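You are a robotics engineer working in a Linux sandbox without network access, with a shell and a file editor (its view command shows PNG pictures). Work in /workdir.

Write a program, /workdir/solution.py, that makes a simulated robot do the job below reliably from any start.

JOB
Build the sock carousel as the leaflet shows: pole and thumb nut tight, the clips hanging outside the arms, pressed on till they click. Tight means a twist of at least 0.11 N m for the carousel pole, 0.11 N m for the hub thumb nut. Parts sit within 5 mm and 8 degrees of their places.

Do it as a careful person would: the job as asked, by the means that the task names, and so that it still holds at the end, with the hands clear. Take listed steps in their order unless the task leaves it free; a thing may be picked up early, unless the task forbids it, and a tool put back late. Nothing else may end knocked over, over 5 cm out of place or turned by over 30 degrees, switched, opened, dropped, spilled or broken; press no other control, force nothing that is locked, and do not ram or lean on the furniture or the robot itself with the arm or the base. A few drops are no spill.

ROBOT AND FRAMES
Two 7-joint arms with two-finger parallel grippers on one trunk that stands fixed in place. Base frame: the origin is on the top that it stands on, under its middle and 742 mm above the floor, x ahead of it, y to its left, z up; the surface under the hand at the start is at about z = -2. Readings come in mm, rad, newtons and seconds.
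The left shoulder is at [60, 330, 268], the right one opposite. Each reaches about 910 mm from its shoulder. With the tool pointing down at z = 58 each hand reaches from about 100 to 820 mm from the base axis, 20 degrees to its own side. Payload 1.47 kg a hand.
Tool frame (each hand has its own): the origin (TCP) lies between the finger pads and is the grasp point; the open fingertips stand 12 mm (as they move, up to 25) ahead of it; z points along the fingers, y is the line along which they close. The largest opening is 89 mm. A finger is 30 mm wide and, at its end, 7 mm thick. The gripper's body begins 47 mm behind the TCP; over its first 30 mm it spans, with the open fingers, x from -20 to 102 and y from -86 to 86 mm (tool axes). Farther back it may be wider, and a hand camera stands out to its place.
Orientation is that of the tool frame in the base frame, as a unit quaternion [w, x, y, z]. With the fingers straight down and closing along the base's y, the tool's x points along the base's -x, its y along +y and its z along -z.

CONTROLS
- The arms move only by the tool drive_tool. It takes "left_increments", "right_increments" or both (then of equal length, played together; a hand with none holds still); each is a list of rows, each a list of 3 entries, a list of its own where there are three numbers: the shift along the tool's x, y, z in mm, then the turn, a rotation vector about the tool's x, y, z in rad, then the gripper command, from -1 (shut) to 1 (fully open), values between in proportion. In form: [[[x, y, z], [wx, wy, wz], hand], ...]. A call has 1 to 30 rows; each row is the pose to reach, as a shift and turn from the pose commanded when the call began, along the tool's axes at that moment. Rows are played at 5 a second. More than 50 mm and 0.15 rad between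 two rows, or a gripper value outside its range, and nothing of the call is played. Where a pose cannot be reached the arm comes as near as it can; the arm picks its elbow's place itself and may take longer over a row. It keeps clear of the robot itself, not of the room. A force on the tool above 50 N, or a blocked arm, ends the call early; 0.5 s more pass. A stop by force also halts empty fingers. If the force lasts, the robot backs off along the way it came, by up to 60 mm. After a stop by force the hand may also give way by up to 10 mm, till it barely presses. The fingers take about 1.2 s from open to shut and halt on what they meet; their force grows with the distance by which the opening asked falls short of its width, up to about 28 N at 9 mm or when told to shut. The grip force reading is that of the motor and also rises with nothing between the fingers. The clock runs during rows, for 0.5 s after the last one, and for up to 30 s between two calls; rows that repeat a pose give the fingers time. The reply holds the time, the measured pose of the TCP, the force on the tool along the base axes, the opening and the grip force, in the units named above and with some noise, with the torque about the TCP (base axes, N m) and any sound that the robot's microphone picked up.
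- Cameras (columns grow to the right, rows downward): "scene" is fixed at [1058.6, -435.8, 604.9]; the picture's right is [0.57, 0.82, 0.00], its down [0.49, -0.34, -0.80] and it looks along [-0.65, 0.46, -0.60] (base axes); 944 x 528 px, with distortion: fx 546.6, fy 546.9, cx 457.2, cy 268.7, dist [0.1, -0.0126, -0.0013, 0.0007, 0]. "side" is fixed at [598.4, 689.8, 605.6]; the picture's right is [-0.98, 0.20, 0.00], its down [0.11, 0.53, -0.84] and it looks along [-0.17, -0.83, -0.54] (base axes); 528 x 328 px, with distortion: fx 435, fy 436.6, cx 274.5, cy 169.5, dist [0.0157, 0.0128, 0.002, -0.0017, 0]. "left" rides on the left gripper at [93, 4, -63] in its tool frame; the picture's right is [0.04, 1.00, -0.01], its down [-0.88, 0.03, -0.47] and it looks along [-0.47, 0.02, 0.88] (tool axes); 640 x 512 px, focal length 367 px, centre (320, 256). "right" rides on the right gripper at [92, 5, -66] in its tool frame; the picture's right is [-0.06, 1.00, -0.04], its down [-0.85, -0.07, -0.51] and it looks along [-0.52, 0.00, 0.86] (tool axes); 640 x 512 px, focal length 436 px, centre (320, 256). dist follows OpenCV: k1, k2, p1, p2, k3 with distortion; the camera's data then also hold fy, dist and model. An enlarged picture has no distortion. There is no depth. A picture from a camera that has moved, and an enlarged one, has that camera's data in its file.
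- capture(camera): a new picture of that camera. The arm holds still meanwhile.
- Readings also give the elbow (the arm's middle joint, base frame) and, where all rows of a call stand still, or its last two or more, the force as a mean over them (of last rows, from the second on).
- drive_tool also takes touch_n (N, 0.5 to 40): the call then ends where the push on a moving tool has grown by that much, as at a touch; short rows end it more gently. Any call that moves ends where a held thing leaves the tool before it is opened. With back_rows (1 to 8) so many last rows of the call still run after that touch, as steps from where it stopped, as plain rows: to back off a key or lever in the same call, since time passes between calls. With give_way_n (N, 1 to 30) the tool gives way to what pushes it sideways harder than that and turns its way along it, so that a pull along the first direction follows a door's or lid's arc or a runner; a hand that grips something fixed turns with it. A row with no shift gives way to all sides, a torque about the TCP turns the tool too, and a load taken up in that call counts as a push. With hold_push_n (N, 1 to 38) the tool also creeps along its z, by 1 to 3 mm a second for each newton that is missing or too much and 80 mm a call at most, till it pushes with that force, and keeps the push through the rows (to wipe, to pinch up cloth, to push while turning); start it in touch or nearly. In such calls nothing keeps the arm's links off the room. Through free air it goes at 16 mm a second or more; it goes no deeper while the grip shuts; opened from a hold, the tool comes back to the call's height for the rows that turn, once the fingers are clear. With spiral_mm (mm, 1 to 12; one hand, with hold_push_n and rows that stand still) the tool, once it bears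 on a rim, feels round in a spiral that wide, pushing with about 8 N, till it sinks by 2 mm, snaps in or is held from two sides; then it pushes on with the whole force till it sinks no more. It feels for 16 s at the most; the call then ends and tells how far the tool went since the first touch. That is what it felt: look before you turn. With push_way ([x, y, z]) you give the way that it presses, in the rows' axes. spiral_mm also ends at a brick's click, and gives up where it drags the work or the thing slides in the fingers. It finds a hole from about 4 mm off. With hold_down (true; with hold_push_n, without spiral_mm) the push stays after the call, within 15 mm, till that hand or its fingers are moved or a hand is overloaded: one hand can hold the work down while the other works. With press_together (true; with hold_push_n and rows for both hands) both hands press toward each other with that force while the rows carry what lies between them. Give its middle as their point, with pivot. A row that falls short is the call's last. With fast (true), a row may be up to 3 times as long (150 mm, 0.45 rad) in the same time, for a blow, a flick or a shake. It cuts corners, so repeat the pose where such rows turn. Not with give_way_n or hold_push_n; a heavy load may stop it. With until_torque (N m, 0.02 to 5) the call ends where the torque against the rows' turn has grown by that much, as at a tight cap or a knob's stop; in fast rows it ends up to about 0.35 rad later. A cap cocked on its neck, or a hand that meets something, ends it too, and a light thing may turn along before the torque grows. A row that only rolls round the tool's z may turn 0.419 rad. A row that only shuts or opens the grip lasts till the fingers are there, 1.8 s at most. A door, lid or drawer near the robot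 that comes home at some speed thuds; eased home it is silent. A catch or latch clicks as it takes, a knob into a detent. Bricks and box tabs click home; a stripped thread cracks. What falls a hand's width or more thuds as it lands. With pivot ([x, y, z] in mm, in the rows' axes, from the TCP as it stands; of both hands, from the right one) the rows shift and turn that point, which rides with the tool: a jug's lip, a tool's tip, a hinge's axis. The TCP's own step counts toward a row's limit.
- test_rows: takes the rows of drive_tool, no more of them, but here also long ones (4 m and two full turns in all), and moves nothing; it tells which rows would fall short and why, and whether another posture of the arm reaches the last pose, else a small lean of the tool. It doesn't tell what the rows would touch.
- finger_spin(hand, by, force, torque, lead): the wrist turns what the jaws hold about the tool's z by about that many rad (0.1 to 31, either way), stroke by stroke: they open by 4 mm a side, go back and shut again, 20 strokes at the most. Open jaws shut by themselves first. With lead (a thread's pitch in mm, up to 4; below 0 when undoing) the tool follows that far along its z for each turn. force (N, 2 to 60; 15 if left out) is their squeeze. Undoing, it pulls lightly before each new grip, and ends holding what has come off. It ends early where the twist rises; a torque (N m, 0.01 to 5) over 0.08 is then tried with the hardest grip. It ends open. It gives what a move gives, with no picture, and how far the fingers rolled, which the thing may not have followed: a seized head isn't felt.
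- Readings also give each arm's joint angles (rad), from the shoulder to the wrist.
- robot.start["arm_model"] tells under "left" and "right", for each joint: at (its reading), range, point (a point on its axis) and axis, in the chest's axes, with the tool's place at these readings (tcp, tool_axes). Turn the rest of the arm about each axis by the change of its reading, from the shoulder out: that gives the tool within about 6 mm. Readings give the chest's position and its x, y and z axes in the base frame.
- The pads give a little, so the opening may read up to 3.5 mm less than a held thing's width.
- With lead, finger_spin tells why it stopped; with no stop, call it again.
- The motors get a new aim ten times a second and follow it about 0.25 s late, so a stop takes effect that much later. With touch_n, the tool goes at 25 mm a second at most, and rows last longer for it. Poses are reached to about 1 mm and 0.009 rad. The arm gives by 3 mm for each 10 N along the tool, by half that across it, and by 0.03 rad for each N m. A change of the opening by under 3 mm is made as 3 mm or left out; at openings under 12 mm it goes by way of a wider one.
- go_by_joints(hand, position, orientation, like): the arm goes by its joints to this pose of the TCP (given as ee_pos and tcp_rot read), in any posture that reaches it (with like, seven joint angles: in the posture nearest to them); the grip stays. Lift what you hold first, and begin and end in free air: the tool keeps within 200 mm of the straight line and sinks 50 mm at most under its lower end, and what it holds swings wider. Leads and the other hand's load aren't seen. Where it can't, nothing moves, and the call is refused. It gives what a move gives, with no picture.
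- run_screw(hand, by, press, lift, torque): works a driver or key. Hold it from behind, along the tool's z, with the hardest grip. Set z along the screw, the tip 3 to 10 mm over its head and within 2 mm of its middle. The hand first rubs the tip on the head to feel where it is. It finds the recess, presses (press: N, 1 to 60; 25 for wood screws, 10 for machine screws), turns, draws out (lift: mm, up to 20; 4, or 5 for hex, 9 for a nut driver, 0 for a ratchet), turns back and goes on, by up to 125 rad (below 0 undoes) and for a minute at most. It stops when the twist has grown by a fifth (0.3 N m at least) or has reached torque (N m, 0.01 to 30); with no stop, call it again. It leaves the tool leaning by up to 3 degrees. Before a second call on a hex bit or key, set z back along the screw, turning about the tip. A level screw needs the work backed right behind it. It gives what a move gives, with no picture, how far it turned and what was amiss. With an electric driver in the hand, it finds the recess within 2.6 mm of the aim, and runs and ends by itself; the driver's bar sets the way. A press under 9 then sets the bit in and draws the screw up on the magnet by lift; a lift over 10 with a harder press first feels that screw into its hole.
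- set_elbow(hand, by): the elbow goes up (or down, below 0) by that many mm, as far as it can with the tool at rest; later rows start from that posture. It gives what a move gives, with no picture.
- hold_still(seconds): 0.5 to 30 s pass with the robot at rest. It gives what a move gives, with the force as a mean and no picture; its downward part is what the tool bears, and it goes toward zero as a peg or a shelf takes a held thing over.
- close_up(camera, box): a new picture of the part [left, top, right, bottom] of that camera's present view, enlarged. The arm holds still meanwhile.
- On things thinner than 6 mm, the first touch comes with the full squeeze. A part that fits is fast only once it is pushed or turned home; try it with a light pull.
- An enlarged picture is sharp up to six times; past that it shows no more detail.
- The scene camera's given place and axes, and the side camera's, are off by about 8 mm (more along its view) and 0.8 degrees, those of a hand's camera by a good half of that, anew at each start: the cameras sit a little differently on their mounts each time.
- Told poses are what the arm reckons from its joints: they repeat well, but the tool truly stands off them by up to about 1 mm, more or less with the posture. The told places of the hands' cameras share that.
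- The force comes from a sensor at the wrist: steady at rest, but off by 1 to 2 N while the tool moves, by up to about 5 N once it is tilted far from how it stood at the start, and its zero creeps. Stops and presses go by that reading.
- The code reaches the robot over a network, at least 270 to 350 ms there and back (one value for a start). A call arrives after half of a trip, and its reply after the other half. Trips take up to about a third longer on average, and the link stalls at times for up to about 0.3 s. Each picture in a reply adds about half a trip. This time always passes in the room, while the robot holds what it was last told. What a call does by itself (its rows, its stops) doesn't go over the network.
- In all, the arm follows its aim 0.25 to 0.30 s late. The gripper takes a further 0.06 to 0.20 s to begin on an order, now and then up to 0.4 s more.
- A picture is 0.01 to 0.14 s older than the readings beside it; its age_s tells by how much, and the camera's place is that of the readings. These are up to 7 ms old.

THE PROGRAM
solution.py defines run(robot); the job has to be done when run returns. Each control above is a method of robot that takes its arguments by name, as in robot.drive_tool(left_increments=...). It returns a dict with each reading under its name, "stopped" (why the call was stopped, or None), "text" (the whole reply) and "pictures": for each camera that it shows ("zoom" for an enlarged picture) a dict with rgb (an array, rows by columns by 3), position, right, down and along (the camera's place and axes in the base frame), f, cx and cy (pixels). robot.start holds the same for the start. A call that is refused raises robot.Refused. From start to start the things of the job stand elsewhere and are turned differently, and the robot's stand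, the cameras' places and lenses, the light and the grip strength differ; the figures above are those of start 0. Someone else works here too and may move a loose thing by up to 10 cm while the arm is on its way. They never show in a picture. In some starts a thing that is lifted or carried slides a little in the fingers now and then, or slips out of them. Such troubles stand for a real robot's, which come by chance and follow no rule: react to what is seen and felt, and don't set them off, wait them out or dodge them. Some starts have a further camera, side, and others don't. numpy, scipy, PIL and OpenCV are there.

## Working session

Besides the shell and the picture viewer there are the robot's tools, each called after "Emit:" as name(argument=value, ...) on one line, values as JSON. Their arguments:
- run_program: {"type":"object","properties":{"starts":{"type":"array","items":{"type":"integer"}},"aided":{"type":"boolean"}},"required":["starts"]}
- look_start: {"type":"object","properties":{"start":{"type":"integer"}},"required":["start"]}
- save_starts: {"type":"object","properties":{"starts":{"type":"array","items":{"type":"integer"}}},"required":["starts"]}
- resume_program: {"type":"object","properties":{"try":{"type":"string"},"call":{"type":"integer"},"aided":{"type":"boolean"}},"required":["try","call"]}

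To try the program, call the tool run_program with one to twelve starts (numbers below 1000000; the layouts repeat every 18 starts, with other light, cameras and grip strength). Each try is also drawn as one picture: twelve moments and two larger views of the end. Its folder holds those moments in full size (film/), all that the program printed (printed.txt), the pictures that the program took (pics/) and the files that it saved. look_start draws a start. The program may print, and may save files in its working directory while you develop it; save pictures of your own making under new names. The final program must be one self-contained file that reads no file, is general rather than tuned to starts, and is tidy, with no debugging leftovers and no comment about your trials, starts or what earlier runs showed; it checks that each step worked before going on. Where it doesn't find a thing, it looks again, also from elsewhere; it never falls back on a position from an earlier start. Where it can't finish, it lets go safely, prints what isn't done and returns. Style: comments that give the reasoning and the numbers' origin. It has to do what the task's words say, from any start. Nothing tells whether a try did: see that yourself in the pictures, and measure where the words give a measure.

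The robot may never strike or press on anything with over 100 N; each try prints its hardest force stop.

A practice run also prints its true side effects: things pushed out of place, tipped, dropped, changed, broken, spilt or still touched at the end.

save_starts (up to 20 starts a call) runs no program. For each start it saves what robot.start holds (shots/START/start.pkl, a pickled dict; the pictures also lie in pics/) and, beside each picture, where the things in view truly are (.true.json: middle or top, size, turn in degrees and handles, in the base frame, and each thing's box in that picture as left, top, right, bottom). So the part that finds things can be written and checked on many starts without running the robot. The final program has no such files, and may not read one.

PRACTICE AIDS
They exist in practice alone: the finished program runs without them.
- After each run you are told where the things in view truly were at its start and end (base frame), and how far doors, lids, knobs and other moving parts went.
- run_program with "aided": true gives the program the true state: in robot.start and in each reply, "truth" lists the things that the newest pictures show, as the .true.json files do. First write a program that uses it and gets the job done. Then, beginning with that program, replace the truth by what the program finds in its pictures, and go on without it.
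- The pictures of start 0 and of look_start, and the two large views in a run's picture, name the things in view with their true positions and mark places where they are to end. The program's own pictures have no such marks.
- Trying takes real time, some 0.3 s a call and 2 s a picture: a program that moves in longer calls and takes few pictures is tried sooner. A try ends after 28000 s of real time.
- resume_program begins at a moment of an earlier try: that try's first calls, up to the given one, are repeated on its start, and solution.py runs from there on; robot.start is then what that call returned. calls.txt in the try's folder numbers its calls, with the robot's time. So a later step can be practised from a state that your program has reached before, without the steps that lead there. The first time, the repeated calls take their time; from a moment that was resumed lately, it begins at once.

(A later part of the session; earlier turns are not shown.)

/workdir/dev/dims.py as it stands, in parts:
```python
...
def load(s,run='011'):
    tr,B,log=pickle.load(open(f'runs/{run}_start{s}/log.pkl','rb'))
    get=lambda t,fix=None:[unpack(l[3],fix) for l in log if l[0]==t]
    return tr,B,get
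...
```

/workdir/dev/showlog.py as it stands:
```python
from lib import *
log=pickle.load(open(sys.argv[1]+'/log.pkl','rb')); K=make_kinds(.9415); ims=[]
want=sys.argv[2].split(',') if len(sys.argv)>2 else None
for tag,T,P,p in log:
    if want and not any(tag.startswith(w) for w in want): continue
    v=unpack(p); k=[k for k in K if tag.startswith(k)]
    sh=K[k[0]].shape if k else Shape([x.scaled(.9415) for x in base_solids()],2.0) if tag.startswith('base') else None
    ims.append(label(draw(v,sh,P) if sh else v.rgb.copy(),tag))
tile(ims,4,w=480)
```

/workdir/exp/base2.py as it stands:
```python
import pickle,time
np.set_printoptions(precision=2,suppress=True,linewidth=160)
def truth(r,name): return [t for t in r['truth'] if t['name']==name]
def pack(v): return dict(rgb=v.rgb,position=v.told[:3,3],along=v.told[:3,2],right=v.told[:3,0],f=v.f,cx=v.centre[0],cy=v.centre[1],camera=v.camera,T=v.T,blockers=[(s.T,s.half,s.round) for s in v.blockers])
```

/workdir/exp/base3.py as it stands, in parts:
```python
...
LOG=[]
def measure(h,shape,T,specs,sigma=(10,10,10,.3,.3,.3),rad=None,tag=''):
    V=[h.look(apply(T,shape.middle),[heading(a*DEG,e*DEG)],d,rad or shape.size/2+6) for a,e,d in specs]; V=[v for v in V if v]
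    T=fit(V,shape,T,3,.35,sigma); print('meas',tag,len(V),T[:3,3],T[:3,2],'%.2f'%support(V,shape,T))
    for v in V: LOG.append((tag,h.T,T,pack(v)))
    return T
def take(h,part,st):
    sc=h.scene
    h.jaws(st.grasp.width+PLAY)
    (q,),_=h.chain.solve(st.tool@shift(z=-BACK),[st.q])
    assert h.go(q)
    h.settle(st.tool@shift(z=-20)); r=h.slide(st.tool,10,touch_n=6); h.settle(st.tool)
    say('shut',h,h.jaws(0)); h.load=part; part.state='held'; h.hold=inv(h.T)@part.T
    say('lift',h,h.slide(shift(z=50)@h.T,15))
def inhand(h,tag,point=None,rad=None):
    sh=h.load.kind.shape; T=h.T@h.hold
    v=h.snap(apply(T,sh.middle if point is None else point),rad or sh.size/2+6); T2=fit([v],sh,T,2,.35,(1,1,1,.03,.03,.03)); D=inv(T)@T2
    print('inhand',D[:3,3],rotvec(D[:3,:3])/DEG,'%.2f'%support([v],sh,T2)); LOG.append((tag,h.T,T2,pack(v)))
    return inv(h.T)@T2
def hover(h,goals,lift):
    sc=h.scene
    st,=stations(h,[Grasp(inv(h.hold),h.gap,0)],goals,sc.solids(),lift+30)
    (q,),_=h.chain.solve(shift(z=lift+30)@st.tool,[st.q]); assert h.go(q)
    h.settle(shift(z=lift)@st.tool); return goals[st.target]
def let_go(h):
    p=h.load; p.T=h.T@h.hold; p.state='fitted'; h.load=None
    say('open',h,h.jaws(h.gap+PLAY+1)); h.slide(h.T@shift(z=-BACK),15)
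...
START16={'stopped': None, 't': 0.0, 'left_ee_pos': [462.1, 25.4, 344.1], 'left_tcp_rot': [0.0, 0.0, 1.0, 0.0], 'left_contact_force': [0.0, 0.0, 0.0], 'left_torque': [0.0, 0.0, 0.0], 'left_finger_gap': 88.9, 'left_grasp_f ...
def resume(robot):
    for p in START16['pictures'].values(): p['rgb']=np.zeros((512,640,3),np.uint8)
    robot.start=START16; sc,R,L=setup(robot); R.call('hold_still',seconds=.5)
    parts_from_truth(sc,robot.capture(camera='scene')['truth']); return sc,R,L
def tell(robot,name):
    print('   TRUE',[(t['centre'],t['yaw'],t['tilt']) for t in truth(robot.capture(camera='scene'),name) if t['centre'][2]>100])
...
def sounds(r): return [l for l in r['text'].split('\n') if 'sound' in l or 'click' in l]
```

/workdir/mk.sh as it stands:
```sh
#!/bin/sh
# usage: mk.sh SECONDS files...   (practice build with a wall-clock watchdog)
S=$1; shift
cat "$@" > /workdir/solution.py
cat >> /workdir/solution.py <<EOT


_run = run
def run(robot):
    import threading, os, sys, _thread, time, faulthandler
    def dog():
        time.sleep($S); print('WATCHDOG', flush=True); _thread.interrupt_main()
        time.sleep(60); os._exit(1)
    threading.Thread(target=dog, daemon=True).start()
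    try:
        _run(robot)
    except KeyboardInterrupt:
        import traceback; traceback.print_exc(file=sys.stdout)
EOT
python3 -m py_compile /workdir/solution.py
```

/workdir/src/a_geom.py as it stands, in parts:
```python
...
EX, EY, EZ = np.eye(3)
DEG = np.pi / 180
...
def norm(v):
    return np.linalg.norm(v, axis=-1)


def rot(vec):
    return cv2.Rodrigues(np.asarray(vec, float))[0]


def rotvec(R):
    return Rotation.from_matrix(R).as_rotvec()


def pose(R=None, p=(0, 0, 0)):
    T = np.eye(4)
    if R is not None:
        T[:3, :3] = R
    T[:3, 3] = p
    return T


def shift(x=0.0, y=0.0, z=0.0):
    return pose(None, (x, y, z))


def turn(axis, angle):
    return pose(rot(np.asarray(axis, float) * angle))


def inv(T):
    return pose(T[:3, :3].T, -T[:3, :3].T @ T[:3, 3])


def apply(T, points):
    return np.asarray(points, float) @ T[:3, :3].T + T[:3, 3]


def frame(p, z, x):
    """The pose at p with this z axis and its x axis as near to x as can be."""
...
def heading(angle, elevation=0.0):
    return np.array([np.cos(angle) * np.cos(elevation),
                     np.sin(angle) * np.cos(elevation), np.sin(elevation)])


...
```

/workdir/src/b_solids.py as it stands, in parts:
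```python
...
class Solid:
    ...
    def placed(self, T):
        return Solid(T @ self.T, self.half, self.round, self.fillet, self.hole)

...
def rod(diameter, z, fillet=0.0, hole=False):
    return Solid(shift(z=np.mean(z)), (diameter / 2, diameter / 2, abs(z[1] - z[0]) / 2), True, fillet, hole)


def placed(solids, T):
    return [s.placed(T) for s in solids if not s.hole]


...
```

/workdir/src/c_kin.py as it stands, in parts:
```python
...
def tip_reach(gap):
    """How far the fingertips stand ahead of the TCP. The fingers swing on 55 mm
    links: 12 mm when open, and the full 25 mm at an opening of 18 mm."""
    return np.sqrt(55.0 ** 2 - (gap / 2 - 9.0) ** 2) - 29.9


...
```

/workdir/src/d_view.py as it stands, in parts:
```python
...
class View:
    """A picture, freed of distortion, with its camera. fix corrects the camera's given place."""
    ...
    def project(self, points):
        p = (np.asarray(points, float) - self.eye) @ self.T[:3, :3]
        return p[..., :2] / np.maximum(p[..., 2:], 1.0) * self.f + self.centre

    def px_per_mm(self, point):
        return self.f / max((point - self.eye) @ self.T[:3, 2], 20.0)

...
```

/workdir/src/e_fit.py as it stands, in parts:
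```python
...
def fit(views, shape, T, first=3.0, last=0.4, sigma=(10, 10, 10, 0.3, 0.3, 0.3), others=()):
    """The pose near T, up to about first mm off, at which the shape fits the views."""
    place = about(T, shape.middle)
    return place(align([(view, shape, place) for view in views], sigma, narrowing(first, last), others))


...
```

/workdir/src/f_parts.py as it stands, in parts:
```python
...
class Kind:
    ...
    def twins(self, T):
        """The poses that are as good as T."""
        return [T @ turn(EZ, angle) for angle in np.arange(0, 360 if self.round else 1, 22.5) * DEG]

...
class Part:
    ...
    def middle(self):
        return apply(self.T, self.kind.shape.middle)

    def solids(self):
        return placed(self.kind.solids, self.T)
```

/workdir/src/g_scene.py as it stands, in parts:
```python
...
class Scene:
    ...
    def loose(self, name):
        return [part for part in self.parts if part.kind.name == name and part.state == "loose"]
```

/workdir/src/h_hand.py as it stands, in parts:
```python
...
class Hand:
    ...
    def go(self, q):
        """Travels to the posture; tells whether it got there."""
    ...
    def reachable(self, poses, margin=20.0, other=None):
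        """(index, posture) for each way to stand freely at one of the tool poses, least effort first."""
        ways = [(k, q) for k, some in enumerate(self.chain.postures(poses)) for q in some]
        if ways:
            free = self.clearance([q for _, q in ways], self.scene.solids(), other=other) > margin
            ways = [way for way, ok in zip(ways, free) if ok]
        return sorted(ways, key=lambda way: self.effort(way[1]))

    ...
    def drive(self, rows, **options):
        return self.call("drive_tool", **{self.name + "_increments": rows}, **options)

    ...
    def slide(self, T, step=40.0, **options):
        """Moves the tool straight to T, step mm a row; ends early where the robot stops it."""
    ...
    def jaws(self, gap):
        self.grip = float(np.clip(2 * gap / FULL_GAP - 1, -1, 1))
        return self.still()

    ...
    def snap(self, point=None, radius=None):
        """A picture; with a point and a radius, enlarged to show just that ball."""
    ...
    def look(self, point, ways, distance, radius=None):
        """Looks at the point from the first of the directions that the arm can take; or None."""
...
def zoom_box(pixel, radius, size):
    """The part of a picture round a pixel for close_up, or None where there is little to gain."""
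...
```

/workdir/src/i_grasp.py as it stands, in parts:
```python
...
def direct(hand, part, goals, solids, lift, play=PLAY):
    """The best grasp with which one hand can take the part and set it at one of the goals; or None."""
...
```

View /workdir/dev/m1.png

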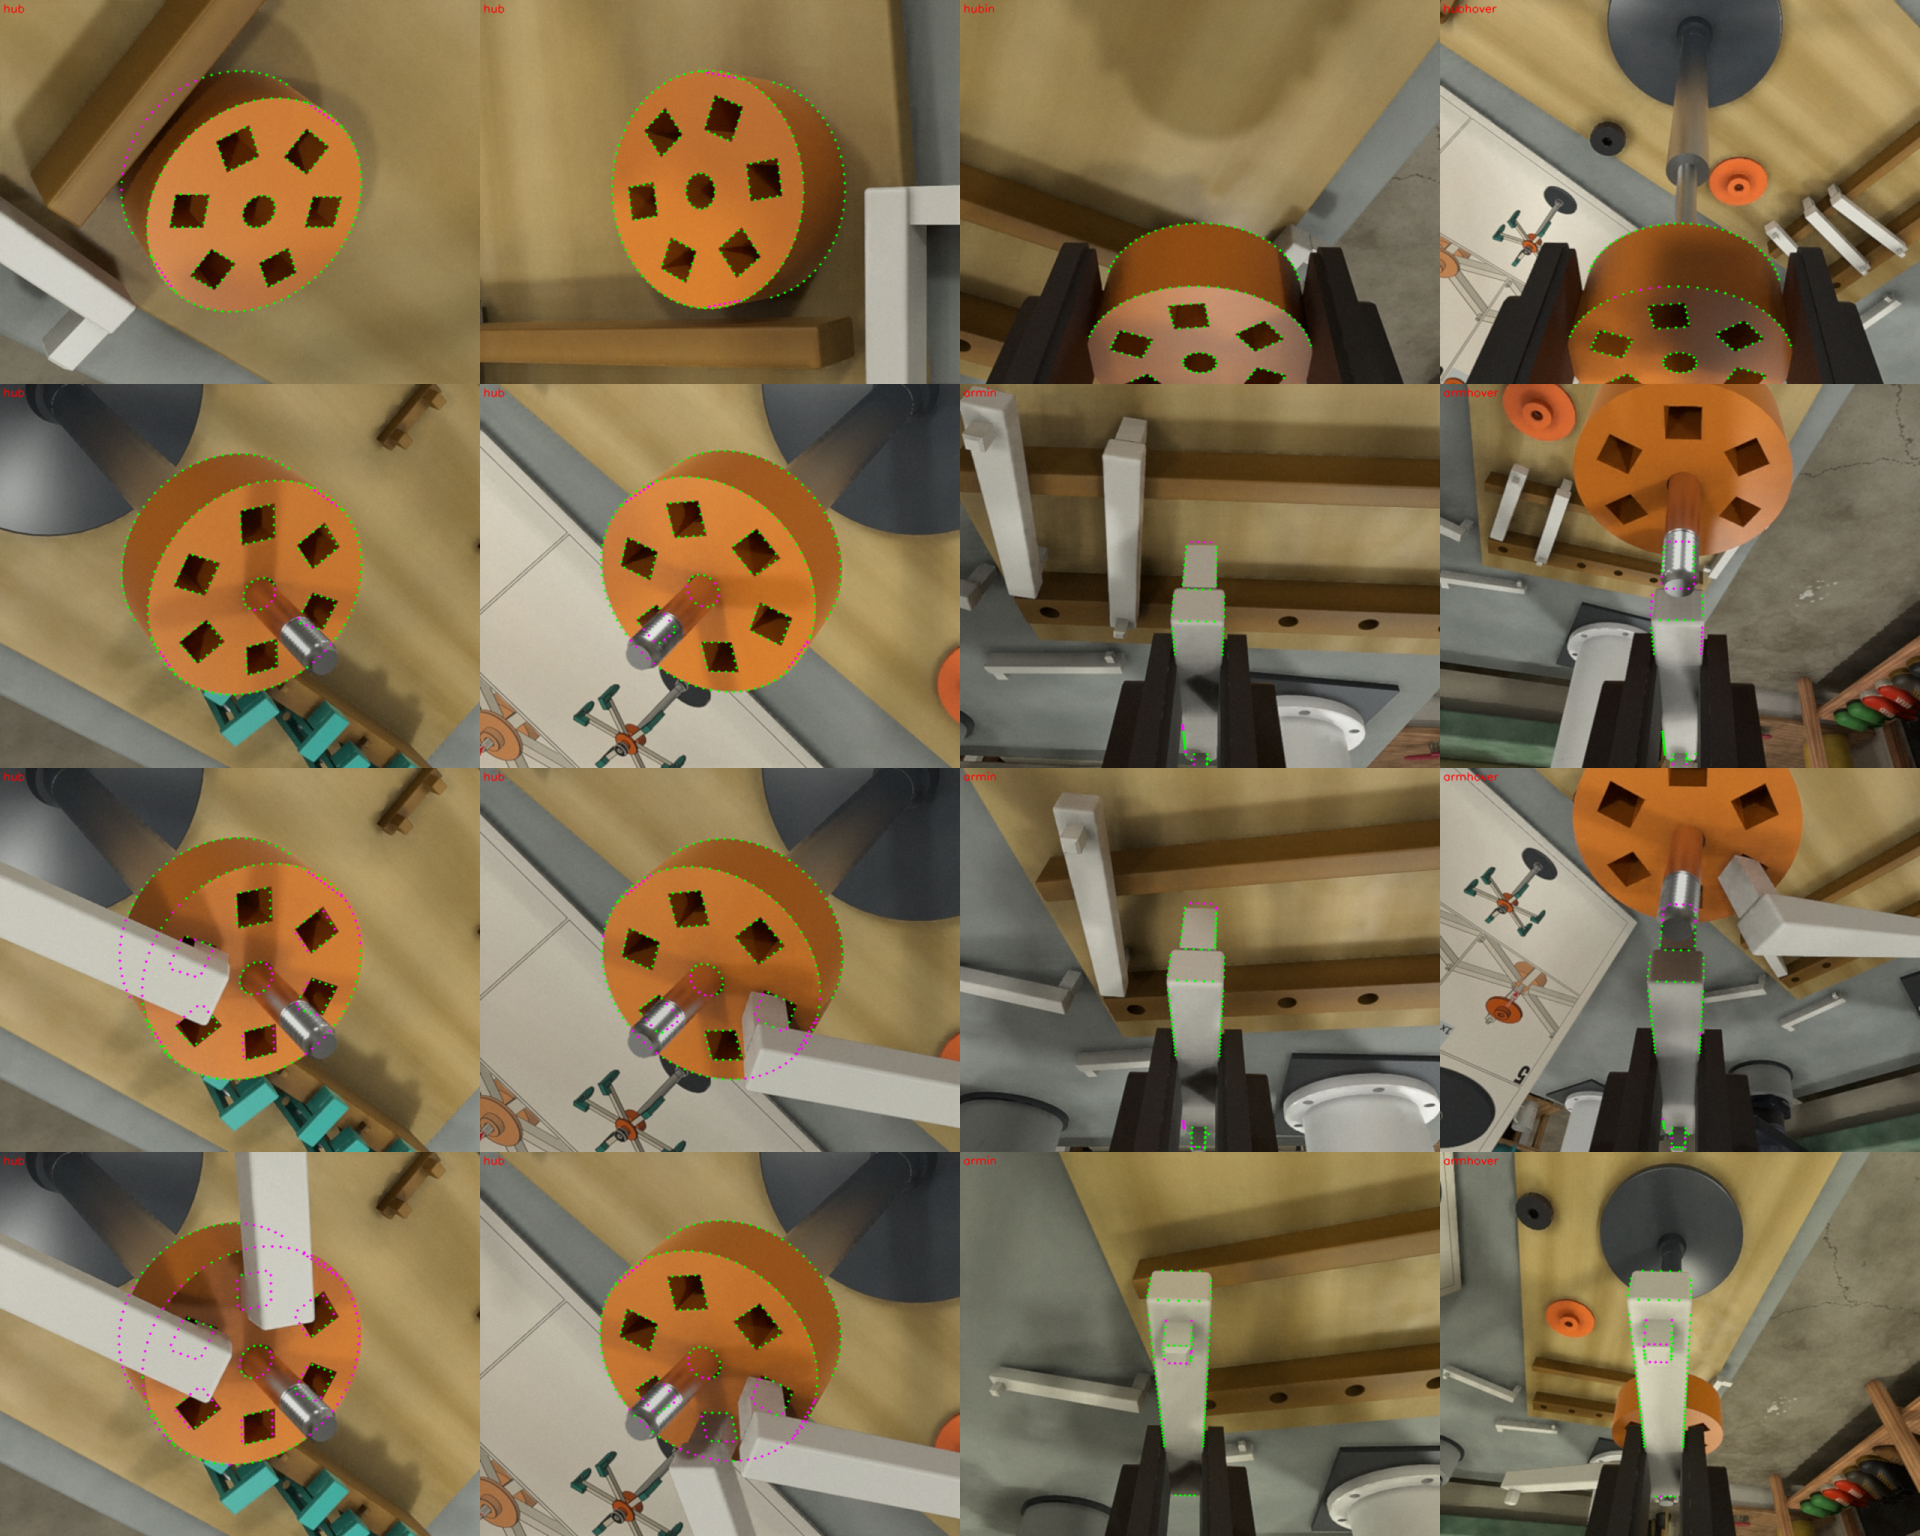

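```bash
cd /workdir && tail -1 runs/015_start16/calls.txt; cat > exp/e8.py <<'E'
def run(robot):
  try:
    sc,R,L=resume(robot); s=sc.scale
    sc.fixtures.append(rod(240,(150,250)).placed(shift(520,-248)))
    for a,e in ((290,10),(250,15),(100,25),(330,30),(290,50),(60,30),(20,80)):
        v=R.look(np.array([520,-248,212.]),[heading(a*DEG,e*DEG)],230,42)
        if v: LOG.append(('x',R.T,R.T,pack(v)))
    print([t for t in truth(robot.capture(camera='scene'),'carousel arm') if t['centre'][2]>100])
  finally:
    pickle.dump(LOG,open('log.pkl','wb'))
E
./mk.sh 900 src/*_*.py exp/base2.py exp/base3.py exp/e8.py
```

```text
274 557.8 s capture
```

Emit:
resume_program(try="015_start16", call=274, aided=true)

```text
start 16: the program ran to its end; ended at 587 s after 18 calls; force stops 0; side effects: none; picture: runs/016_start16/film.png
truly, at the start (base frame, mm): arm hub middle [395.0, -293.0, 15.0], turned -82.0 degrees; hub cover middle [391.0, -178.0, 12.0], turned 99.0 degrees; carousel arm middle [320.0, -380.0, 12.0], turned -178.0 degrees; carousel arm middle [136.0, -153.0, 1.0], turned -80.0 degrees; carousel arm middle [234.0, -87.0, 5.0], turned 84.0 degrees; carousel arm middle [285.0, -241.0, 24.0], turned -174.0 degrees; carousel arm middle [289.0, -210.0, 24.0], turned 178.0 degrees; carousel arm middle [302.0, -171.0, 24.0], turned -7.0 degrees; carousel pole middle [728.0, -128.0, 22.0], turned 96.0 degrees; hub thumb nut middle [504.0, -132.0, 13.0], turned -76.0 degrees; sock clip middle [654.0, -284.0, 35.0], turned -84.0 degrees; sock clip middle [683.0, -293.0, 34.0], turned -94.0 degrees; sock clip middle [725.0, -276.0, 35.0], turned -84.0 degrees; sock clip middle [758.0, -283.0, 34.0], turned -88.0 degrees; sock clip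 middle [796.0, -269.0, 35.0], turned -84.0 degrees; sock clip middle [831.0, -265.0, 35.0], turned -84.0 degrees
truly, at the end (base frame, mm): arm hub middle [520.0, -248.0, 200.0], turned -159.0 degrees; hub cover middle [391.0, -178.0, 12.0], turned 99.0 degrees; carousel arm middle [320.0, -380.0, 12.0], turned -178.0 degrees; carousel arm middle [136.0, -153.0, 1.0], turned -80.0 degrees; carousel arm middle [234.0, -87.0, 5.0], turned 84.0 degrees; carousel arm middle [465.0, -269.0, 204.0], turned -158.0 degrees; carousel arm middle [472.0, -209.0, 212.0], turned 141.0 degrees; carousel arm middle [574.0, -226.0, 220.0], turned 21.0 degrees; carousel pole middle [520.0, -248.0, 135.0], turned 5.0 degrees; hub thumb nut middle [504.0, -132.0, 13.0], turned -76.0 degrees; sock clip middle [654.0, -284.0, 35.0], turned -84.0 degrees; sock clip middle [683.0, -293.0, 34.0], turned -94.0 degrees; sock clip middle [725.0, -277.0, 35.0], turned -84.0 degrees; sock clip middle [758.0, -283.0, 34.0], turned -88.0 degrees; sock clip middle [796.0, -269.0, 35.0], turned -84.0 degrees; sock clip middle [831.0, -265.0, 35.0], turned -84.0 degrees
[{'name': 'carousel arm', 'centre': [465.0, -269.0, 204.0], 'size': [93.0, 11.0, 31.0], 'yaw': -158.0, 'tilt': 26, 'foot_top_z': [170.0, 239.0]}, {'name': 'carousel arm', 'centre': [472.0, -209.0, 212.0], 'size': [93.0, 11.0, 31.0], 'yaw': 141.0, 'tilt': 10, 'foot_top_z': [188.0, 235.0]}, {'name': 'carousel arm', 'centre': [574.0, -226.0, 220.0], 'size': [93.0, 11.0, 31.0], 'yaw': 21.0, 'tilt': 7, 'foot_top_z': [200.0, 240.0]}]
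```

```bash
cd /workdir && python3 dev/showlog.py runs/016_start16
```

```text
(no output)
```

View /workdir/dev/m1.png

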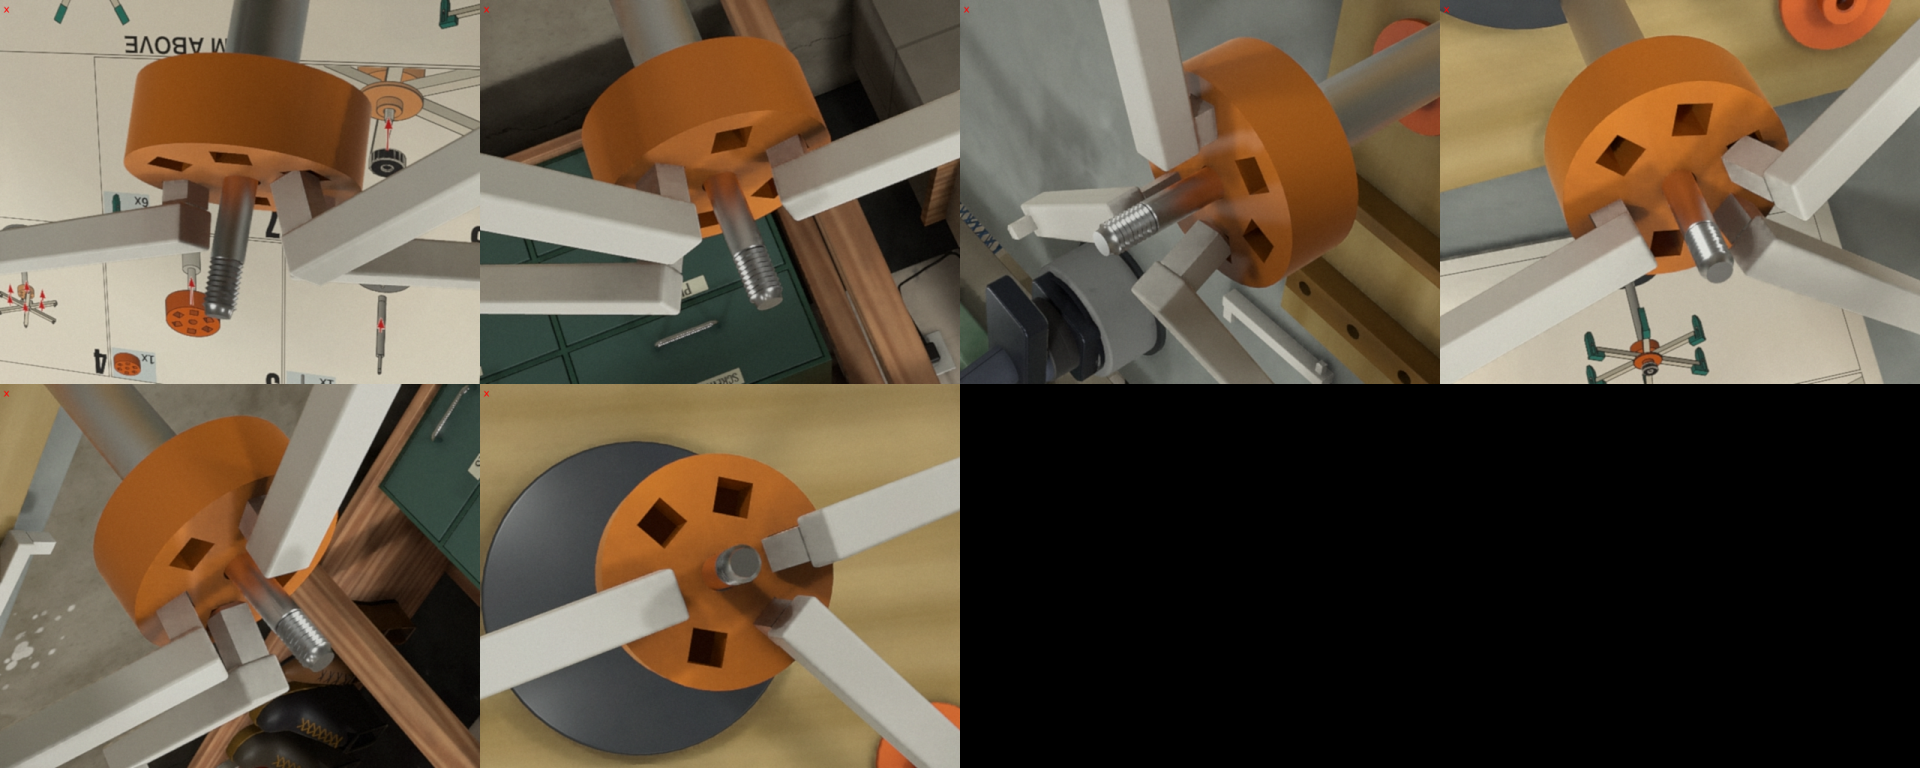

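```bash
cd /workdir && sed -n 100,140p runs/015_start16/calls.txt | tr '\n' ';'
cat >> exp/base3.py <<'E'
def fixed_zoom(robot,cam,point,rad):
    v=View(dict(START16['pictures'][cam],rgb=np.zeros(SIZES[cam],np.uint8)),cam)
    return View(robot.close_up(camera=cam,box=zoom_box(v.project(point),rad*v.px_per_mm(point),v.size))['pictures']['zoom'],cam)
def step_to(h,T):
    rows=h.rows(T,3.); r=h.drive(rows+rows[-1:]*2); return r,np.array(r[h.name+'_mean force'])
def feel(h,g,entry,limit=3.,step=1.5,most=30):
    H=lambda: (h.T@h.hold)[:3,3]-g[:3,3]
    tool=g@inv(h.hold); off=np.zeros(2)
    for z in (entry+6,entry+4,entry+2.5,entry+1.2):
        r,f0=step_to(h,shift(z=z)@tool); print(' app',H()@g[:3,:3],end='')
    print(); z=entry+1.2; tries=[(0.7,0),(-.7,0),(0,.7),(0,-.7),(1.4,0),(-1.4,0)]; stuck=0
    for k in range(most):
        r,f=step_to(h,shift(*off,H()[2]-step)@tool); F=h.force-f0
        print('  ',H()@g[:3,:3],F@g[:3,:3],sounds(r))
        if F[2]>limit:
            if H()[2]<1.2: break
            if H()[2]>entry-2 and tries:
                off=g[:2,:2]@tries.pop(0); print('   retry')
                for z in (entry+3,entry+1.2): step_to(h,shift(*off,z)@tool)
                continue
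            stuck+=1
            if F[2]>12: break
        if H()[2]<entry-1: off=H()[:2]+0.1*F[:2]
    return H,f0
E
python3 - <<'E'
import pickle
d=pickle.load(open('/workdir/shots/16/start.pkl','rb'))
open('/workdir/exp/base3.py','a').write('SIZES=%r\n'%{k:v['rgb'].shape for k,v in d['pictures'].items()})
E
cat > exp/e9.py <<'E'
def run(robot):
  try:
    sc,R,L=resume(robot); s=sc.scale
    pole=sc.loose('pole')[0]; pole.state='fitted'; pole.T=shift(520.5,-247.8,30.65)
    hub=sc.loose('hub')[0]; hub.state='fitted'
    hub.T=measure(R,hub.kind.shape,hub.T,[(180,55,200),(270,55,200)],tag='hub')
    sc.kinds['arm'].grasps=[g for g in sc.kinds['arm'].grasps if g.T[0,0]<0 and g.T[0,3]<27]
    for arm in [a for a in sc.loose('arm') if a.middle[2]>20]:
        arm.T=measure(R,arm.kind.shape,arm.T,[(20,60,200),(290,55,200)],tag='arm')
        def sockets():
            G=[hub.T@turn(EZ,k*np.pi/3)@shift(18*s,0,20*s) for k in range(6)]
            return [frame(g[:3,3],EZ,g[:3,0]) for g in G if all(norm(g[:3,3]-p.T[:3,3])>8 for p in sc.parts if p.state=='fitted')]
        st=direct(R,arm,sockets(),sc.solids([arm]),60)
        if not st: print('none'); continue
        print(st.grasp.T[:3,3],st.tool[:3,2])
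        take(R,arm,st); R.hold=inhand(R,'armin'); print('hold y',apply(R.hold,[[0,0,-14],[20,0,5],[80,0,5]])[:,1])
        g=hover(R,sockets(),25); v=R.snap(g[:3,3],45); T0=hub.T
        hub.T=fit([v],hub.kind.shape,hub.T,2.5,.35,(.7,.7,.3,.04,.04,.1),others=sc.solids([hub])+placed(arm.kind.solids,R.T@R.hold))
        LOG.append(('hubhover',R.T@R.hold,hub.T,pack(v))); print('hub',hub.T[:3,3]-T0[:3,3],hub.T[:3,2])
        for cam in ('scene','side'): LOG.append(('x'+cam,R.T@R.hold,hub.T,pack(fixed_zoom(robot,cam,g[:3,3],60))))
        g=min(sockets(),key=lambda k:norm(k[:3,3]-g[:3,3]))
        feel(R,g,15*s)
        let_go(R); tell(robot,'arm hub'); tell(robot,'carousel arm')
  finally:
    pickle.dump(LOG,open('log.pkl','wb'))
E
./mk.sh 900 src/*_*.py exp/base2.py exp/base3.py exp/e9.py
```

```text
100 266.4 s hold_still;101 266.8 s capture;102 268.8 s drive_tool;103 272.1 s go_by_joints;104 274.7 s go_by_joints;105 275.0 s close_up;106 278.3 s go_by_joints;107 278.6 s close_up;108 281.4 s drive_tool;109 285.0 s go_by_joints;110 286.6 s drive_tool;111 288.0 s drive_tool;112 289.4 s drive_tool;113 290.9 s drive_tool;114 292.7 s drive_tool;115 294.1 s drive_tool;116 295.5 s drive_tool;117 296.9 s drive_tool;118 298.4 s drive_tool;119 300.5 s drive_tool;120 302.2 s drive_tool;121 302.5 s close_up;122 304.7 s go_by_joints;123 306.6 s go_by_joints;124 308.2 s drive_tool;125 309.6 s drive_tool;126 311.1 s drive_tool;127 312.5 s drive_tool;128 312.8 s close_up;129 314.5 s drive_tool;130 315.9 s drive_tool;131 317.3 s drive_tool;132 318.8 s drive_tool;133 320.0 s drive_tool;134 326.8 s drive_tool;135 329.8 s drive_tool;136 331.5 s drive_tool;137 333.4 s drive_tool;138 334.8 s drive_tool;139 336.2 s drive_tool;140 336.5 s capture;
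```

Emit:
resume_program(try="015_start16", call=139, aided=true)

```text
start 16: the program ran to its end; ended at 611 s after 186 calls; force stops 0; side effects: none; picture: runs/017_start16/film.png
truly, at the start (base frame, mm): arm hub middle [395.0, -293.0, 15.0], turned -82.0 degrees; hub cover middle [391.0, -178.0, 12.0], turned 99.0 degrees; carousel arm middle [320.0, -380.0, 12.0], turned -178.0 degrees; carousel arm middle [136.0, -153.0, 1.0], turned -80.0 degrees; carousel arm middle [234.0, -87.0, 5.0], turned 84.0 degrees; carousel arm middle [285.0, -241.0, 24.0], turned -174.0 degrees; carousel arm middle [289.0, -210.0, 24.0], turned 178.0 degrees; carousel arm middle [302.0, -171.0, 24.0], turned -7.0 degrees; carousel pole middle [728.0, -128.0, 22.0], turned 96.0 degrees; hub thumb nut middle [504.0, -132.0, 13.0], turned -76.0 degrees; sock clip middle [654.0, -284.0, 35.0], turned -84.0 degrees; sock clip middle [683.0, -293.0, 34.0], turned -94.0 degrees; sock clip middle [725.0, -276.0, 35.0], turned -84.0 degrees; sock clip middle [758.0, -283.0, 34.0], turned -88.0 degrees; sock clip middle [796.0, -269.0, 35.0], turned -84.0 degrees; sock clip middle [831.0, -265.0, 35.0], turned -84.0 degrees
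truly, at the end (base frame, mm): arm hub middle [520.0, -248.0, 200.0], turned -156.0 degrees; hub cover middle [391.0, -178.0, 12.0], turned 99.0 degrees; carousel arm middle [320.0, -380.0, 12.0], turned -178.0 degrees; carousel arm middle [136.0, -153.0, 1.0], turned -80.0 degrees; carousel arm middle [234.0, -87.0, 5.0], turned 84.0 degrees; carousel arm middle [465.0, -272.0, 211.0], turned -157.0 degrees; carousel arm middle [472.0, -213.0, 221.0], turned 144.0 degrees; carousel arm middle [567.0, -283.0, 219.0], turned -36.0 degrees; carousel pole middle [520.0, -248.0, 135.0], turned 5.0 degrees; hub thumb nut middle [504.0, -132.0, 13.0], turned -76.0 degrees; sock clip middle [654.0, -284.0, 35.0], turned -84.0 degrees; sock clip middle [683.0, -293.0, 34.0], turned -94.0 degrees; sock clip middle [725.0, -277.0, 35.0], turned -84.0 degrees; sock clip middle [758.0, -283.0, 34.0], turned -88.0 degrees; sock clip middle [796.0, -269.0, 35.0], turned -84.0 degrees; sock clip middle [831.0, -265.0, 35.0], turned -84.0 degrees
 -0.56] []
   [-0.86 -0.49 13.23] [1.44 0.35 2.14] []
   [-1.07 -0.17 12.87] [ 1.73 -0.55  3.54] []
   retry
   [-0.08  0.71 14.28] [-1.52 -0.34  0.24] []
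   [-0.01  0.8  13.5 ] [-2.71 -0.59  0.54] []
   [ 0.14  0.87 12.54] [-2.89 -0.85  1.84] []
   [ 0.03  0.3  12.2 ] [-0.52  0.65  4.24] []
   retry
   [ 0.15 -0.83 14.19] [-1.56 -0.12 -0.26] []
   [ 0.15 -0.73 12.67] [-1.06 -0.13 -0.26] []
   [-0.   -0.79 12.37] [-0.18  0.03  2.14] []
   [-0.06 -0.99 12.21] [0.46 0.   4.54] []
   retry
   [ 1.28  0.26 15.36] [-3.5   0.31  0.34] []
   [ 0.47 -0.57 14.17] [-3.72  0.77  1.54] []
   [ 1.21 -0.36 14.05] [-3.8   0.22  3.14] []
   retry
   [-0.79 -0.5  14.44] [ 1.75  0.95 -0.46] []
   [-1.38 -0.25 13.05] [ 1.85 -0.71  0.84] []
   [-1.24 -0.27 12.55] [ 1.23 -0.54  1.94] []
   [-1.06 -0.58 12.4 ] [ 1.91 -0.79  4.44] []
   [-1.2  -0.58 12.03] [3.26 0.58 7.24] []
   [-1.2  -1.26 11.2 ] [3.59 1.32 8.84] []
   [-0.93 -1.1  10.92] [2.84 0.14 8.94] []
   [-0.6  -1.11  9.77] [ 3.28  0.22 11.34] []
   [-0.54 -1.16  9.58] [ 3.39  0.92 12.84] []
open z [ 492.7 -227.3  247.3] F [-0.2 -0.2  0.1] M [ 0.03 -0.03 -0.01] gap 21.2 | None []
   TRUE [([520.0, -248.0, 200.0], -157.0, 3)]
   TRUE [([465.0, -271.0, 211.0], -157.0, 1), ([472.0, -212.0, 219.0], 143.0, 1)]
meas arm 2 [ 259.7  -165.75   20.67] [-0.05 -0.02  1.  ] 0.91
[21.72  0.   26.92] [-0.2   0.05 -0.98]
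shut z [ 279.8 -168.2   48.1] F [-0.3 -0.5  0.3] M [ 0.08 -0.04  0.  ] gap 11.2 | None []
lift z [ 279.6 -169.    99.1] F [-0.5 -0.5  0. ] M [ 0.08 -0.06 -0.02] gap 11.2 | None []
inhand [0.12 0.76 0.16] [-0.57  0.01 -0.65] 0.69
hold y [ 0.05  0.01 -0.65]
hub [ 0.05  0.48 -0.13] [-0.04 -0.    1.  ]
 app [-0.02 -0.34 20.59] app [-0.04  0.34 18.3 ] app [ 0.03  0.04 17.05] app [ 0.2  -0.3  14.39]
   [-0.02  0.48 13.7 ] [ 0.37 -0.18  0.56] []
   [-0.08 -0.21 12.81] [0.27 0.12 2.06] []
   [ 0.26 -0.33 11.71] [ 0.27 -0.38  3.06] []
   [ 0.12 -0.46 11.63] [1.33 0.04 4.16] []
   [ 0.46 -0.2  10.73] [1.21 0.2  5.76] []
   [ 0.7  -0.11  9.88] [ 0.13 -0.35  6.66] []
   [ 0.56 -0.09  9.38] [ 0.83 -0.46  8.26] []
   [0.96 0.08 8.33] [ 0.15 -0.21  9.86] []
   [1.14 0.4  7.05] [-0.64 -1.17 10.36] []
   [1.15 0.17 6.77] [-0.83 -0.57 11.66] []
   [1.06 0.49 6.28] [-0.5  -0.69 13.36] []
open z [ 551.6 -271.5  242. ] F [-0.3 -0.3  0.4] M [ 0.03 -0.04 -0.01] gap 21.2 | None []
   TRUE [([520.0, -248.0, 200.0], -156.0, 1)]
   TRUE [([465.0, -272.0, 211.0], -157.0, 0), ([472.0, -213.0, 221.0], 144.0, 2), ([567.0, -283.0, 219.0], -36.0, 3)]
```

```bash
cd /workdir && head -50 runs/017_start16/printed.txt
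```

```text
meas hub 2 [ 520.94 -247.72  190.36] [ 0. -0.  1.] 0.87
meas arm 2 [ 328.14 -236.86   22.35] [-0.   -0.02  1.  ] 0.88
[25.    0.   26.92] [-0.26 -0.   -0.97]
shut z [ 303.3 -240.5   48.7] F [-0.3 -0.4  0.1] M [ 0.06 -0.04 -0.01] gap 11.2 | None []
lift z [ 303.2 -239.9   99.4] F [ 0.  -0.4 -0.3] M [ 0.06  0.   -0.01] gap 11.2 | None []
inhand [-0.48  0.22  0.29] [ 0.2  -0.01 -0.05] 0.82
hold y [ 0.06 -0.11 -0.11]
hub [-0.17 -0.48  0.02] [-0.01 -0.    1.  ]
 app [-0.41 -0.02 20.65] app [-0.11 -0.08 18.44] app [ 0.22 -0.67 16.47] app [-0.18  0.58 15.01]
   [ 0.14 -0.26 13.35] [-0.15  0.12  0.22] []
   [ 0.1  -0.11 12.35] [ 0.37 -0.21  1.82] []
   [-0.13 -0.26 11.2 ] [0.8  0.04 2.82] []
   [ 0.01  0.14 10.16] [ 1.39 -0.1   3.52] []
   [-0.02  0.25  9.58] [1.78 0.06 4.42] []
   [-0.09  0.3   8.9 ] [ 2.52 -0.25  6.52] []
   [-0.29  0.48  8.04] [ 2.98 -0.45  7.72] []
   [0.06 0.56 7.2 ] [ 1.86 -1.06  8.22] []
   [-0.03  0.53  6.35] [ 0.79 -0.5   8.52] []
   [0.16 0.45 5.25] [ 1.29 -0.6  10.12] []
   [0.2  0.42 4.7 ] [ 1.43 -0.77 10.12] []
   [0.36 0.65 1.98] [ 0.71 -0.68  9.22] []
   [0.27 0.57 1.42] [ 1.6  -0.62 10.82] []
   [0.18 0.39 0.02] [ 0.59 -0.2  10.52] []
open z [ 481.5 -265.5  234.9] F [-0.1 -0.3  0.2] M [ 0.04 -0.02  0.  ] gap 21.2 | None []
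   TRUE [([520.0, -248.0, 200.0], -156.0, 2)]
   TRUE [([465.0, -271.0, 211.0], -157.0, 0)]
meas arm 2 [ 332.98 -211.65   23.51] [-0.   -0.01  1.  ] 0.95
[18.51  0.   29.25] [-0.26  0.02 -0.97]
shut z [ 314.9 -211.9   52.4] F [-0.4 -0.4  0. ] M [ 0.06 -0.05 -0.02] gap 11.2 | None []
lift z [ 314.4 -212.2  103.1] F [-0.3 -0.7 -0.5] M [ 0.1  -0.03 -0.03] gap 11.2 | None []
inhand [-0.12  0.92  0.21] [0.2  0.28 0.05] 0.78
hold y [0.21 0.15 0.13]
hub [-0.21 -0.14  0.27] [-0.04 -0.02  1.  ]
 app [ 0.42 -0.1  19.75] app [ 0.27  0.06 18.63] app [-0.29  0.34 16.08] app [-0.34  0.06 16.1 ]
   [ 0.32 -0.82 13.68] [-0.2   0.39 -0.26] []
   [-0.08  0.27 13.32] [0.54 0.06 2.14] []
   [-0.31  0.04 12.92] [0.5  0.28 4.04] []
   retry
   [ 0.43  0.16 15.01] [-3.   -0.19 -0.26] []
   [ 0.08 -0.22 13.71] [-2.98  0.45  0.74] []
   [ 0.21 -0.26 13.66] [-3.6   0.61  2.74] []
   [ 0.23 -0.51 13.32] [-4.    0.32  4.14] []
   retry
   [ 0.05 -0.16 13.29] [-0.56 -0.13 -0.56] []
   [-0.86 -0.49 13.23] [1.44 0.35 2.14] []
   [-1.07 -0.17 12.87] [ 1.73 -0.55  3.54] []
   retry
   [-0.08  0.71 14.28] [-1.52 -0.34  0.24] []
   [-0.01  0.8  13.5 ] [-2.71 -0.59  0.54] []
   [ 0.14  0.87 12.54] [-2.89 -0.85  1.84] []
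```

```bash
cd /workdir && tail -1 runs/017_start16/calls.txt
cat > exp/e10.py <<'E'
def run(robot):
  try:
    sc,R,L=resume(robot); s=sc.scale
    pole=sc.loose('pole')[0]; pole.state='fitted'; pole.T=shift(520.5,-247.8,30.65)
    hub=sc.loose('hub')[0]; hub.state='fitted'; hub.T=shift(520.9,-247.7,190.3)@turn(EZ,-156.3*DEG)
    R.slide(shift(z=60)@R.T); C=R.T.copy()
    def raw(d,n=1,w=(0,0,0)):
        nonlocal C
        R.drive([[list(d),list(w),R.grip]]*n); C=C@pose(rot(w),d); D=inv(C)@R.T; return np.r_[D[:3,3],rotvec(D[:3,:3])/DEG]
    for d,n in (((0,0,0),1),((0,0,0),3),((0,0,1),1),((0,0,1),3),((.3,0,0),3)):
        print(d,n); print(np.array([raw(d,n) for k in range(5)]).T)
    R.jaws(0)
    for arm in [a for a in sc.loose('arm') if a.middle[2]>215]:
        g=frame(hub.T[:3,3],EZ,arm.T[:3,0])@shift(18*s,0,20*s)
        tools=[g@shift(6,0,10*s+tip_reach(0))@turn(EX,np.pi)@turn(EZ,a) for a in (0,np.pi)]
        k,q=R.reachable([shift(z=50)@t for t in tools],5)[0]; assert R.go(q); tool=tools[k]
        r,f0=step_to(R,shift(z=14)@tool)
        for i in range(30):
            r=R.drive([[[0,0,1.5],[0,0,0],-1]]*3); F=R.force-f0; print('%.1f:%.1f'%(R.T[2,3]-tool[2,3],F[2]),*sounds(r),end=' ')
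            if F[2]>30: break
        print(F); R.slide(shift(z=50)@tool); arm.T=g; tell(robot,'carousel arm')
    cover=sc.loose('cover')[0]
    cover.T=measure(R,cover.kind.shape,cover.T,[(180,55,200),(270,55,200)],(10,10,10,.3,.3,1e-4),tag='cover')
    goals=cover.kind.twins(hub.T@shift(z=30*s))
    st=direct(R,cover,goals,sc.solids([cover]),70); take(R,cover,st)
    g=hover(R,goals,33); R.hold=inhand(R,'coverhover'); feel(R,g,24*s,step=2.5); let_go(R); tell(robot,'hub cover')
    nut=sc.loose('nut')[0]
    nut.T=measure(R,nut.kind.shape,nut.T,[(180,55,200),(320,60,200)],(10,10,10,.3,.3,1e-4),tag='nut')
    goals=nut.kind.twins(hub.T@shift(z=41.2*s))
    st=direct(R,nut,goals,sc.solids([nut]),70); take(R,nut,st)
    g=hover(R,goals,25); R.hold=inhand(R,'nuthover'); feel(R,g,12.3*s,most=10)
    tell(robot,'hub thumb nut')
  finally:
    pickle.dump(LOG,open('log.pkl','wb'))
E
./mk.sh 900 src/*_*.py exp/base2.py exp/base3.py exp/e10.py
```

```text
325 611.1 s capture
```

Emit:
resume_program(try="017_start16", call=323, aided=true)

```text
start 16: the program crashed; ended at 821 s after 139 calls; force stops 0; side effects: none; picture: runs/018_start16/film.png
truly, at the start (base frame, mm): arm hub middle [395.0, -293.0, 15.0], turned -82.0 degrees; hub cover middle [391.0, -178.0, 12.0], turned 99.0 degrees; carousel arm middle [320.0, -380.0, 12.0], turned -178.0 degrees; carousel arm middle [136.0, -153.0, 1.0], turned -80.0 degrees; carousel arm middle [234.0, -87.0, 5.0], turned 84.0 degrees; carousel arm middle [285.0, -241.0, 24.0], turned -174.0 degrees; carousel arm middle [289.0, -210.0, 24.0], turned 178.0 degrees; carousel arm middle [302.0, -171.0, 24.0], turned -7.0 degrees; carousel pole middle [728.0, -128.0, 22.0], turned 96.0 degrees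; hub thumb nut middle [504.0, -132.0, 13.0], turned -76.0 degrees; sock clip middle [654.0, -284.0, 35.0], turned -84.0 degrees; sock clip middle [683.0, -293.0, 34.0], turned -94.0 degrees; sock clip middle [725.0, -276.0, 35.0], turned -84.0 degrees; sock clip middle [758.0, -283.0, 34.0], turned -88.0 degrees; sock clip middle [796.0, -269.0, 35.0], turned -84.0 degrees; sock clip middle [831.0, -265.0, 35.0], turned -84.0 degrees
truly, at the end (base frame, mm): arm hub middle [520.0, -248.0, 200.0], turned -153.0 degrees; hub cover middle [520.0, -247.0, 225.0], turned 2.0 degrees; carousel arm middle [320.0, -380.0, 12.0], turned -178.0 degrees; carousel arm middle [136.0, -153.0, 1.0], turned -80.0 degrees; carousel arm middle [234.0, -87.0, 5.0], turned 84.0 degrees; carousel arm middle [467.0, -274.0, 211.0], turned -154.0 degrees; carousel arm middle [470.0, -216.0, 211.0], turned 148.0 degrees; carousel arm middle [569.0, -282.0, 211.0], turned -36.0 degrees; carousel pole middle [521.0, -248.0, 135.0], turned 5.0 degrees; hub thumb nut middle [504.0, -132.0, 13.0], turned -76.0 degrees; sock clip middle [654.0, -284.0, 35.0], turned -84.0 degrees; sock clip middle [683.0, -293.0, 34.0], turned -94.0 degrees; sock clip middle [725.0, -277.0, 35.0], turned -84.0 degrees; sock clip middle [758.0, -283.0, 34.0], turned -88.0 degrees; sock clip middle [796.0, -269.0, 35.0], turned -84.0 degrees; sock clip middle [831.0, -265.0, 35.0], turned -84.0 degrees
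36]
 [-0.35  0.2   0.12  0.12  0.05]
 [-0.27  0.15 -0.73 -0.73 -0.82]
 [ 0.01  0.01  0.01  0.01  0.01]
 [ 0.    0.    0.    0.    0.  ]
 [-0.11 -0.11 -0.11 -0.11 -0.11]]
12.3:0.1 11.4:-0.1 9.7:1.0 9.4:2.4 9.4:5.7 9.3:7.3 9.3:8.9 9.2:11.9 9.1:13.5 8.6:16.5 7.5:16.7 7.1:18.0 6.9:20.1 6.5:20.9 4.9:21.0 3.6:21.3 1.5:21.5 0.8:21.8 0.3:24.2 0.3:26.5 0.3:28.1 0.3:31.5 [-11.14   0.05  31.51]
   TRUE [([465.0, -271.0, 210.0], -158.0, 1), ([472.0, -213.0, 211.0], 145.0, 1), ([567.0, -284.0, 220.0], -37.0, 4)]
12.1:-0.0 10.9:0.2 10.1:-0.0 7.9:0.1 6.9:1.2 6.7:3.4 6.7:5.0 6.6:8.2 6.6:9.5 6.6:12.7 6.5:14.0 6.3:15.5 4.6:15.7 3.5:14.9 1.6:15.8 0.1:15.8 0.1:17.7 0.1:19.2 0.1:22.5 0.1:24.1 0.1:26.9 0.1:28.7 0.3:31.3 [-8.9  -1.15 31.28]
   TRUE [([467.0, -274.0, 211.0], -154.0, 0), ([470.0, -215.0, 211.0], 148.0, 1), ([569.0, -282.0, 211.0], -37.0, 1)]
meas cover 2 [ 392.22 -177.88    5.88] [-0.  0.  1.] 0.87
shut z [ 392.3 -180.8   38.6] F [-1.4 -0.5  7.8] M [ 0.11 -0.09 -0.02] gap 20.9 | None []
lift z [ 391.5 -181.3   85.5] F [ 0.2 -0.5  0. ] M [0.09 0.04 0.  ] gap 20.9 | None []
inhand [-1.09  0.26  0.5 ] [-0.3  -0.45  0.13] 0.85
 app [ 0.77  0.14 28.24] app [-0.62  0.21 26.23] app [ 0.48 -0.53 25.04] app [ 0.55  0.52 24.33]
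   [-0.74 -0.4  21.83] [-0.27 -0.06 -0.06] []
   [-0.06 -0.   19.23] [ 0.13 -0.17  0.04] []
   [-0.06 -0.06 16.43] [0.03 0.13 0.24] []
   [ 0.25 -0.23 14.55] [0.03 0.03 0.24] []
   [ 0.47  0.22 11.92] [-0.08 -0.37  0.24] []
   [0.64 0.22 9.63] [-0.08 -0.47 -0.46] []
   [0.77 0.12 9.14] [-0.29 -0.86  3.44] []
   [ 0.14 -0.14  4.33] [ 0.03 -0.07  0.04] []
   [ 0.36 -0.07  2.04] [ 0.12 -0.27  0.24] []
   [0.47 0.06 0.84] [ 0.12 -0.47  2.84] []
   [ 0.97 -0.2   0.83] [-1.48 -0.64  8.14] []
open z [ 520.  -248.1  251.6] F [-0.4 -0.3  0. ] M [ 0.05 -0.05 -0.01] gap 30.2 | None []
   TRUE [([520.0, -247.0, 225.0], 2.0, 0)]
meas nut 2 [ 504.71 -131.73    5.57] [-0.01 -0.03  1.  ] 0.88
Traceback (most recent call last):
  File "solution.py", line 1173, in run
    _run(robot)
    ~~~~^^^^^^^
  File "solution.py", line 1158, in run
    st=direct(R,nut,goals,sc.solids([nut]),70); take(R,nut,st)
                                                ~~~~^^^^^^^^^^
  File "solution.py", line 1069, in take
    assert h.go(q)
           ~~~~^^^
AssertionError
```

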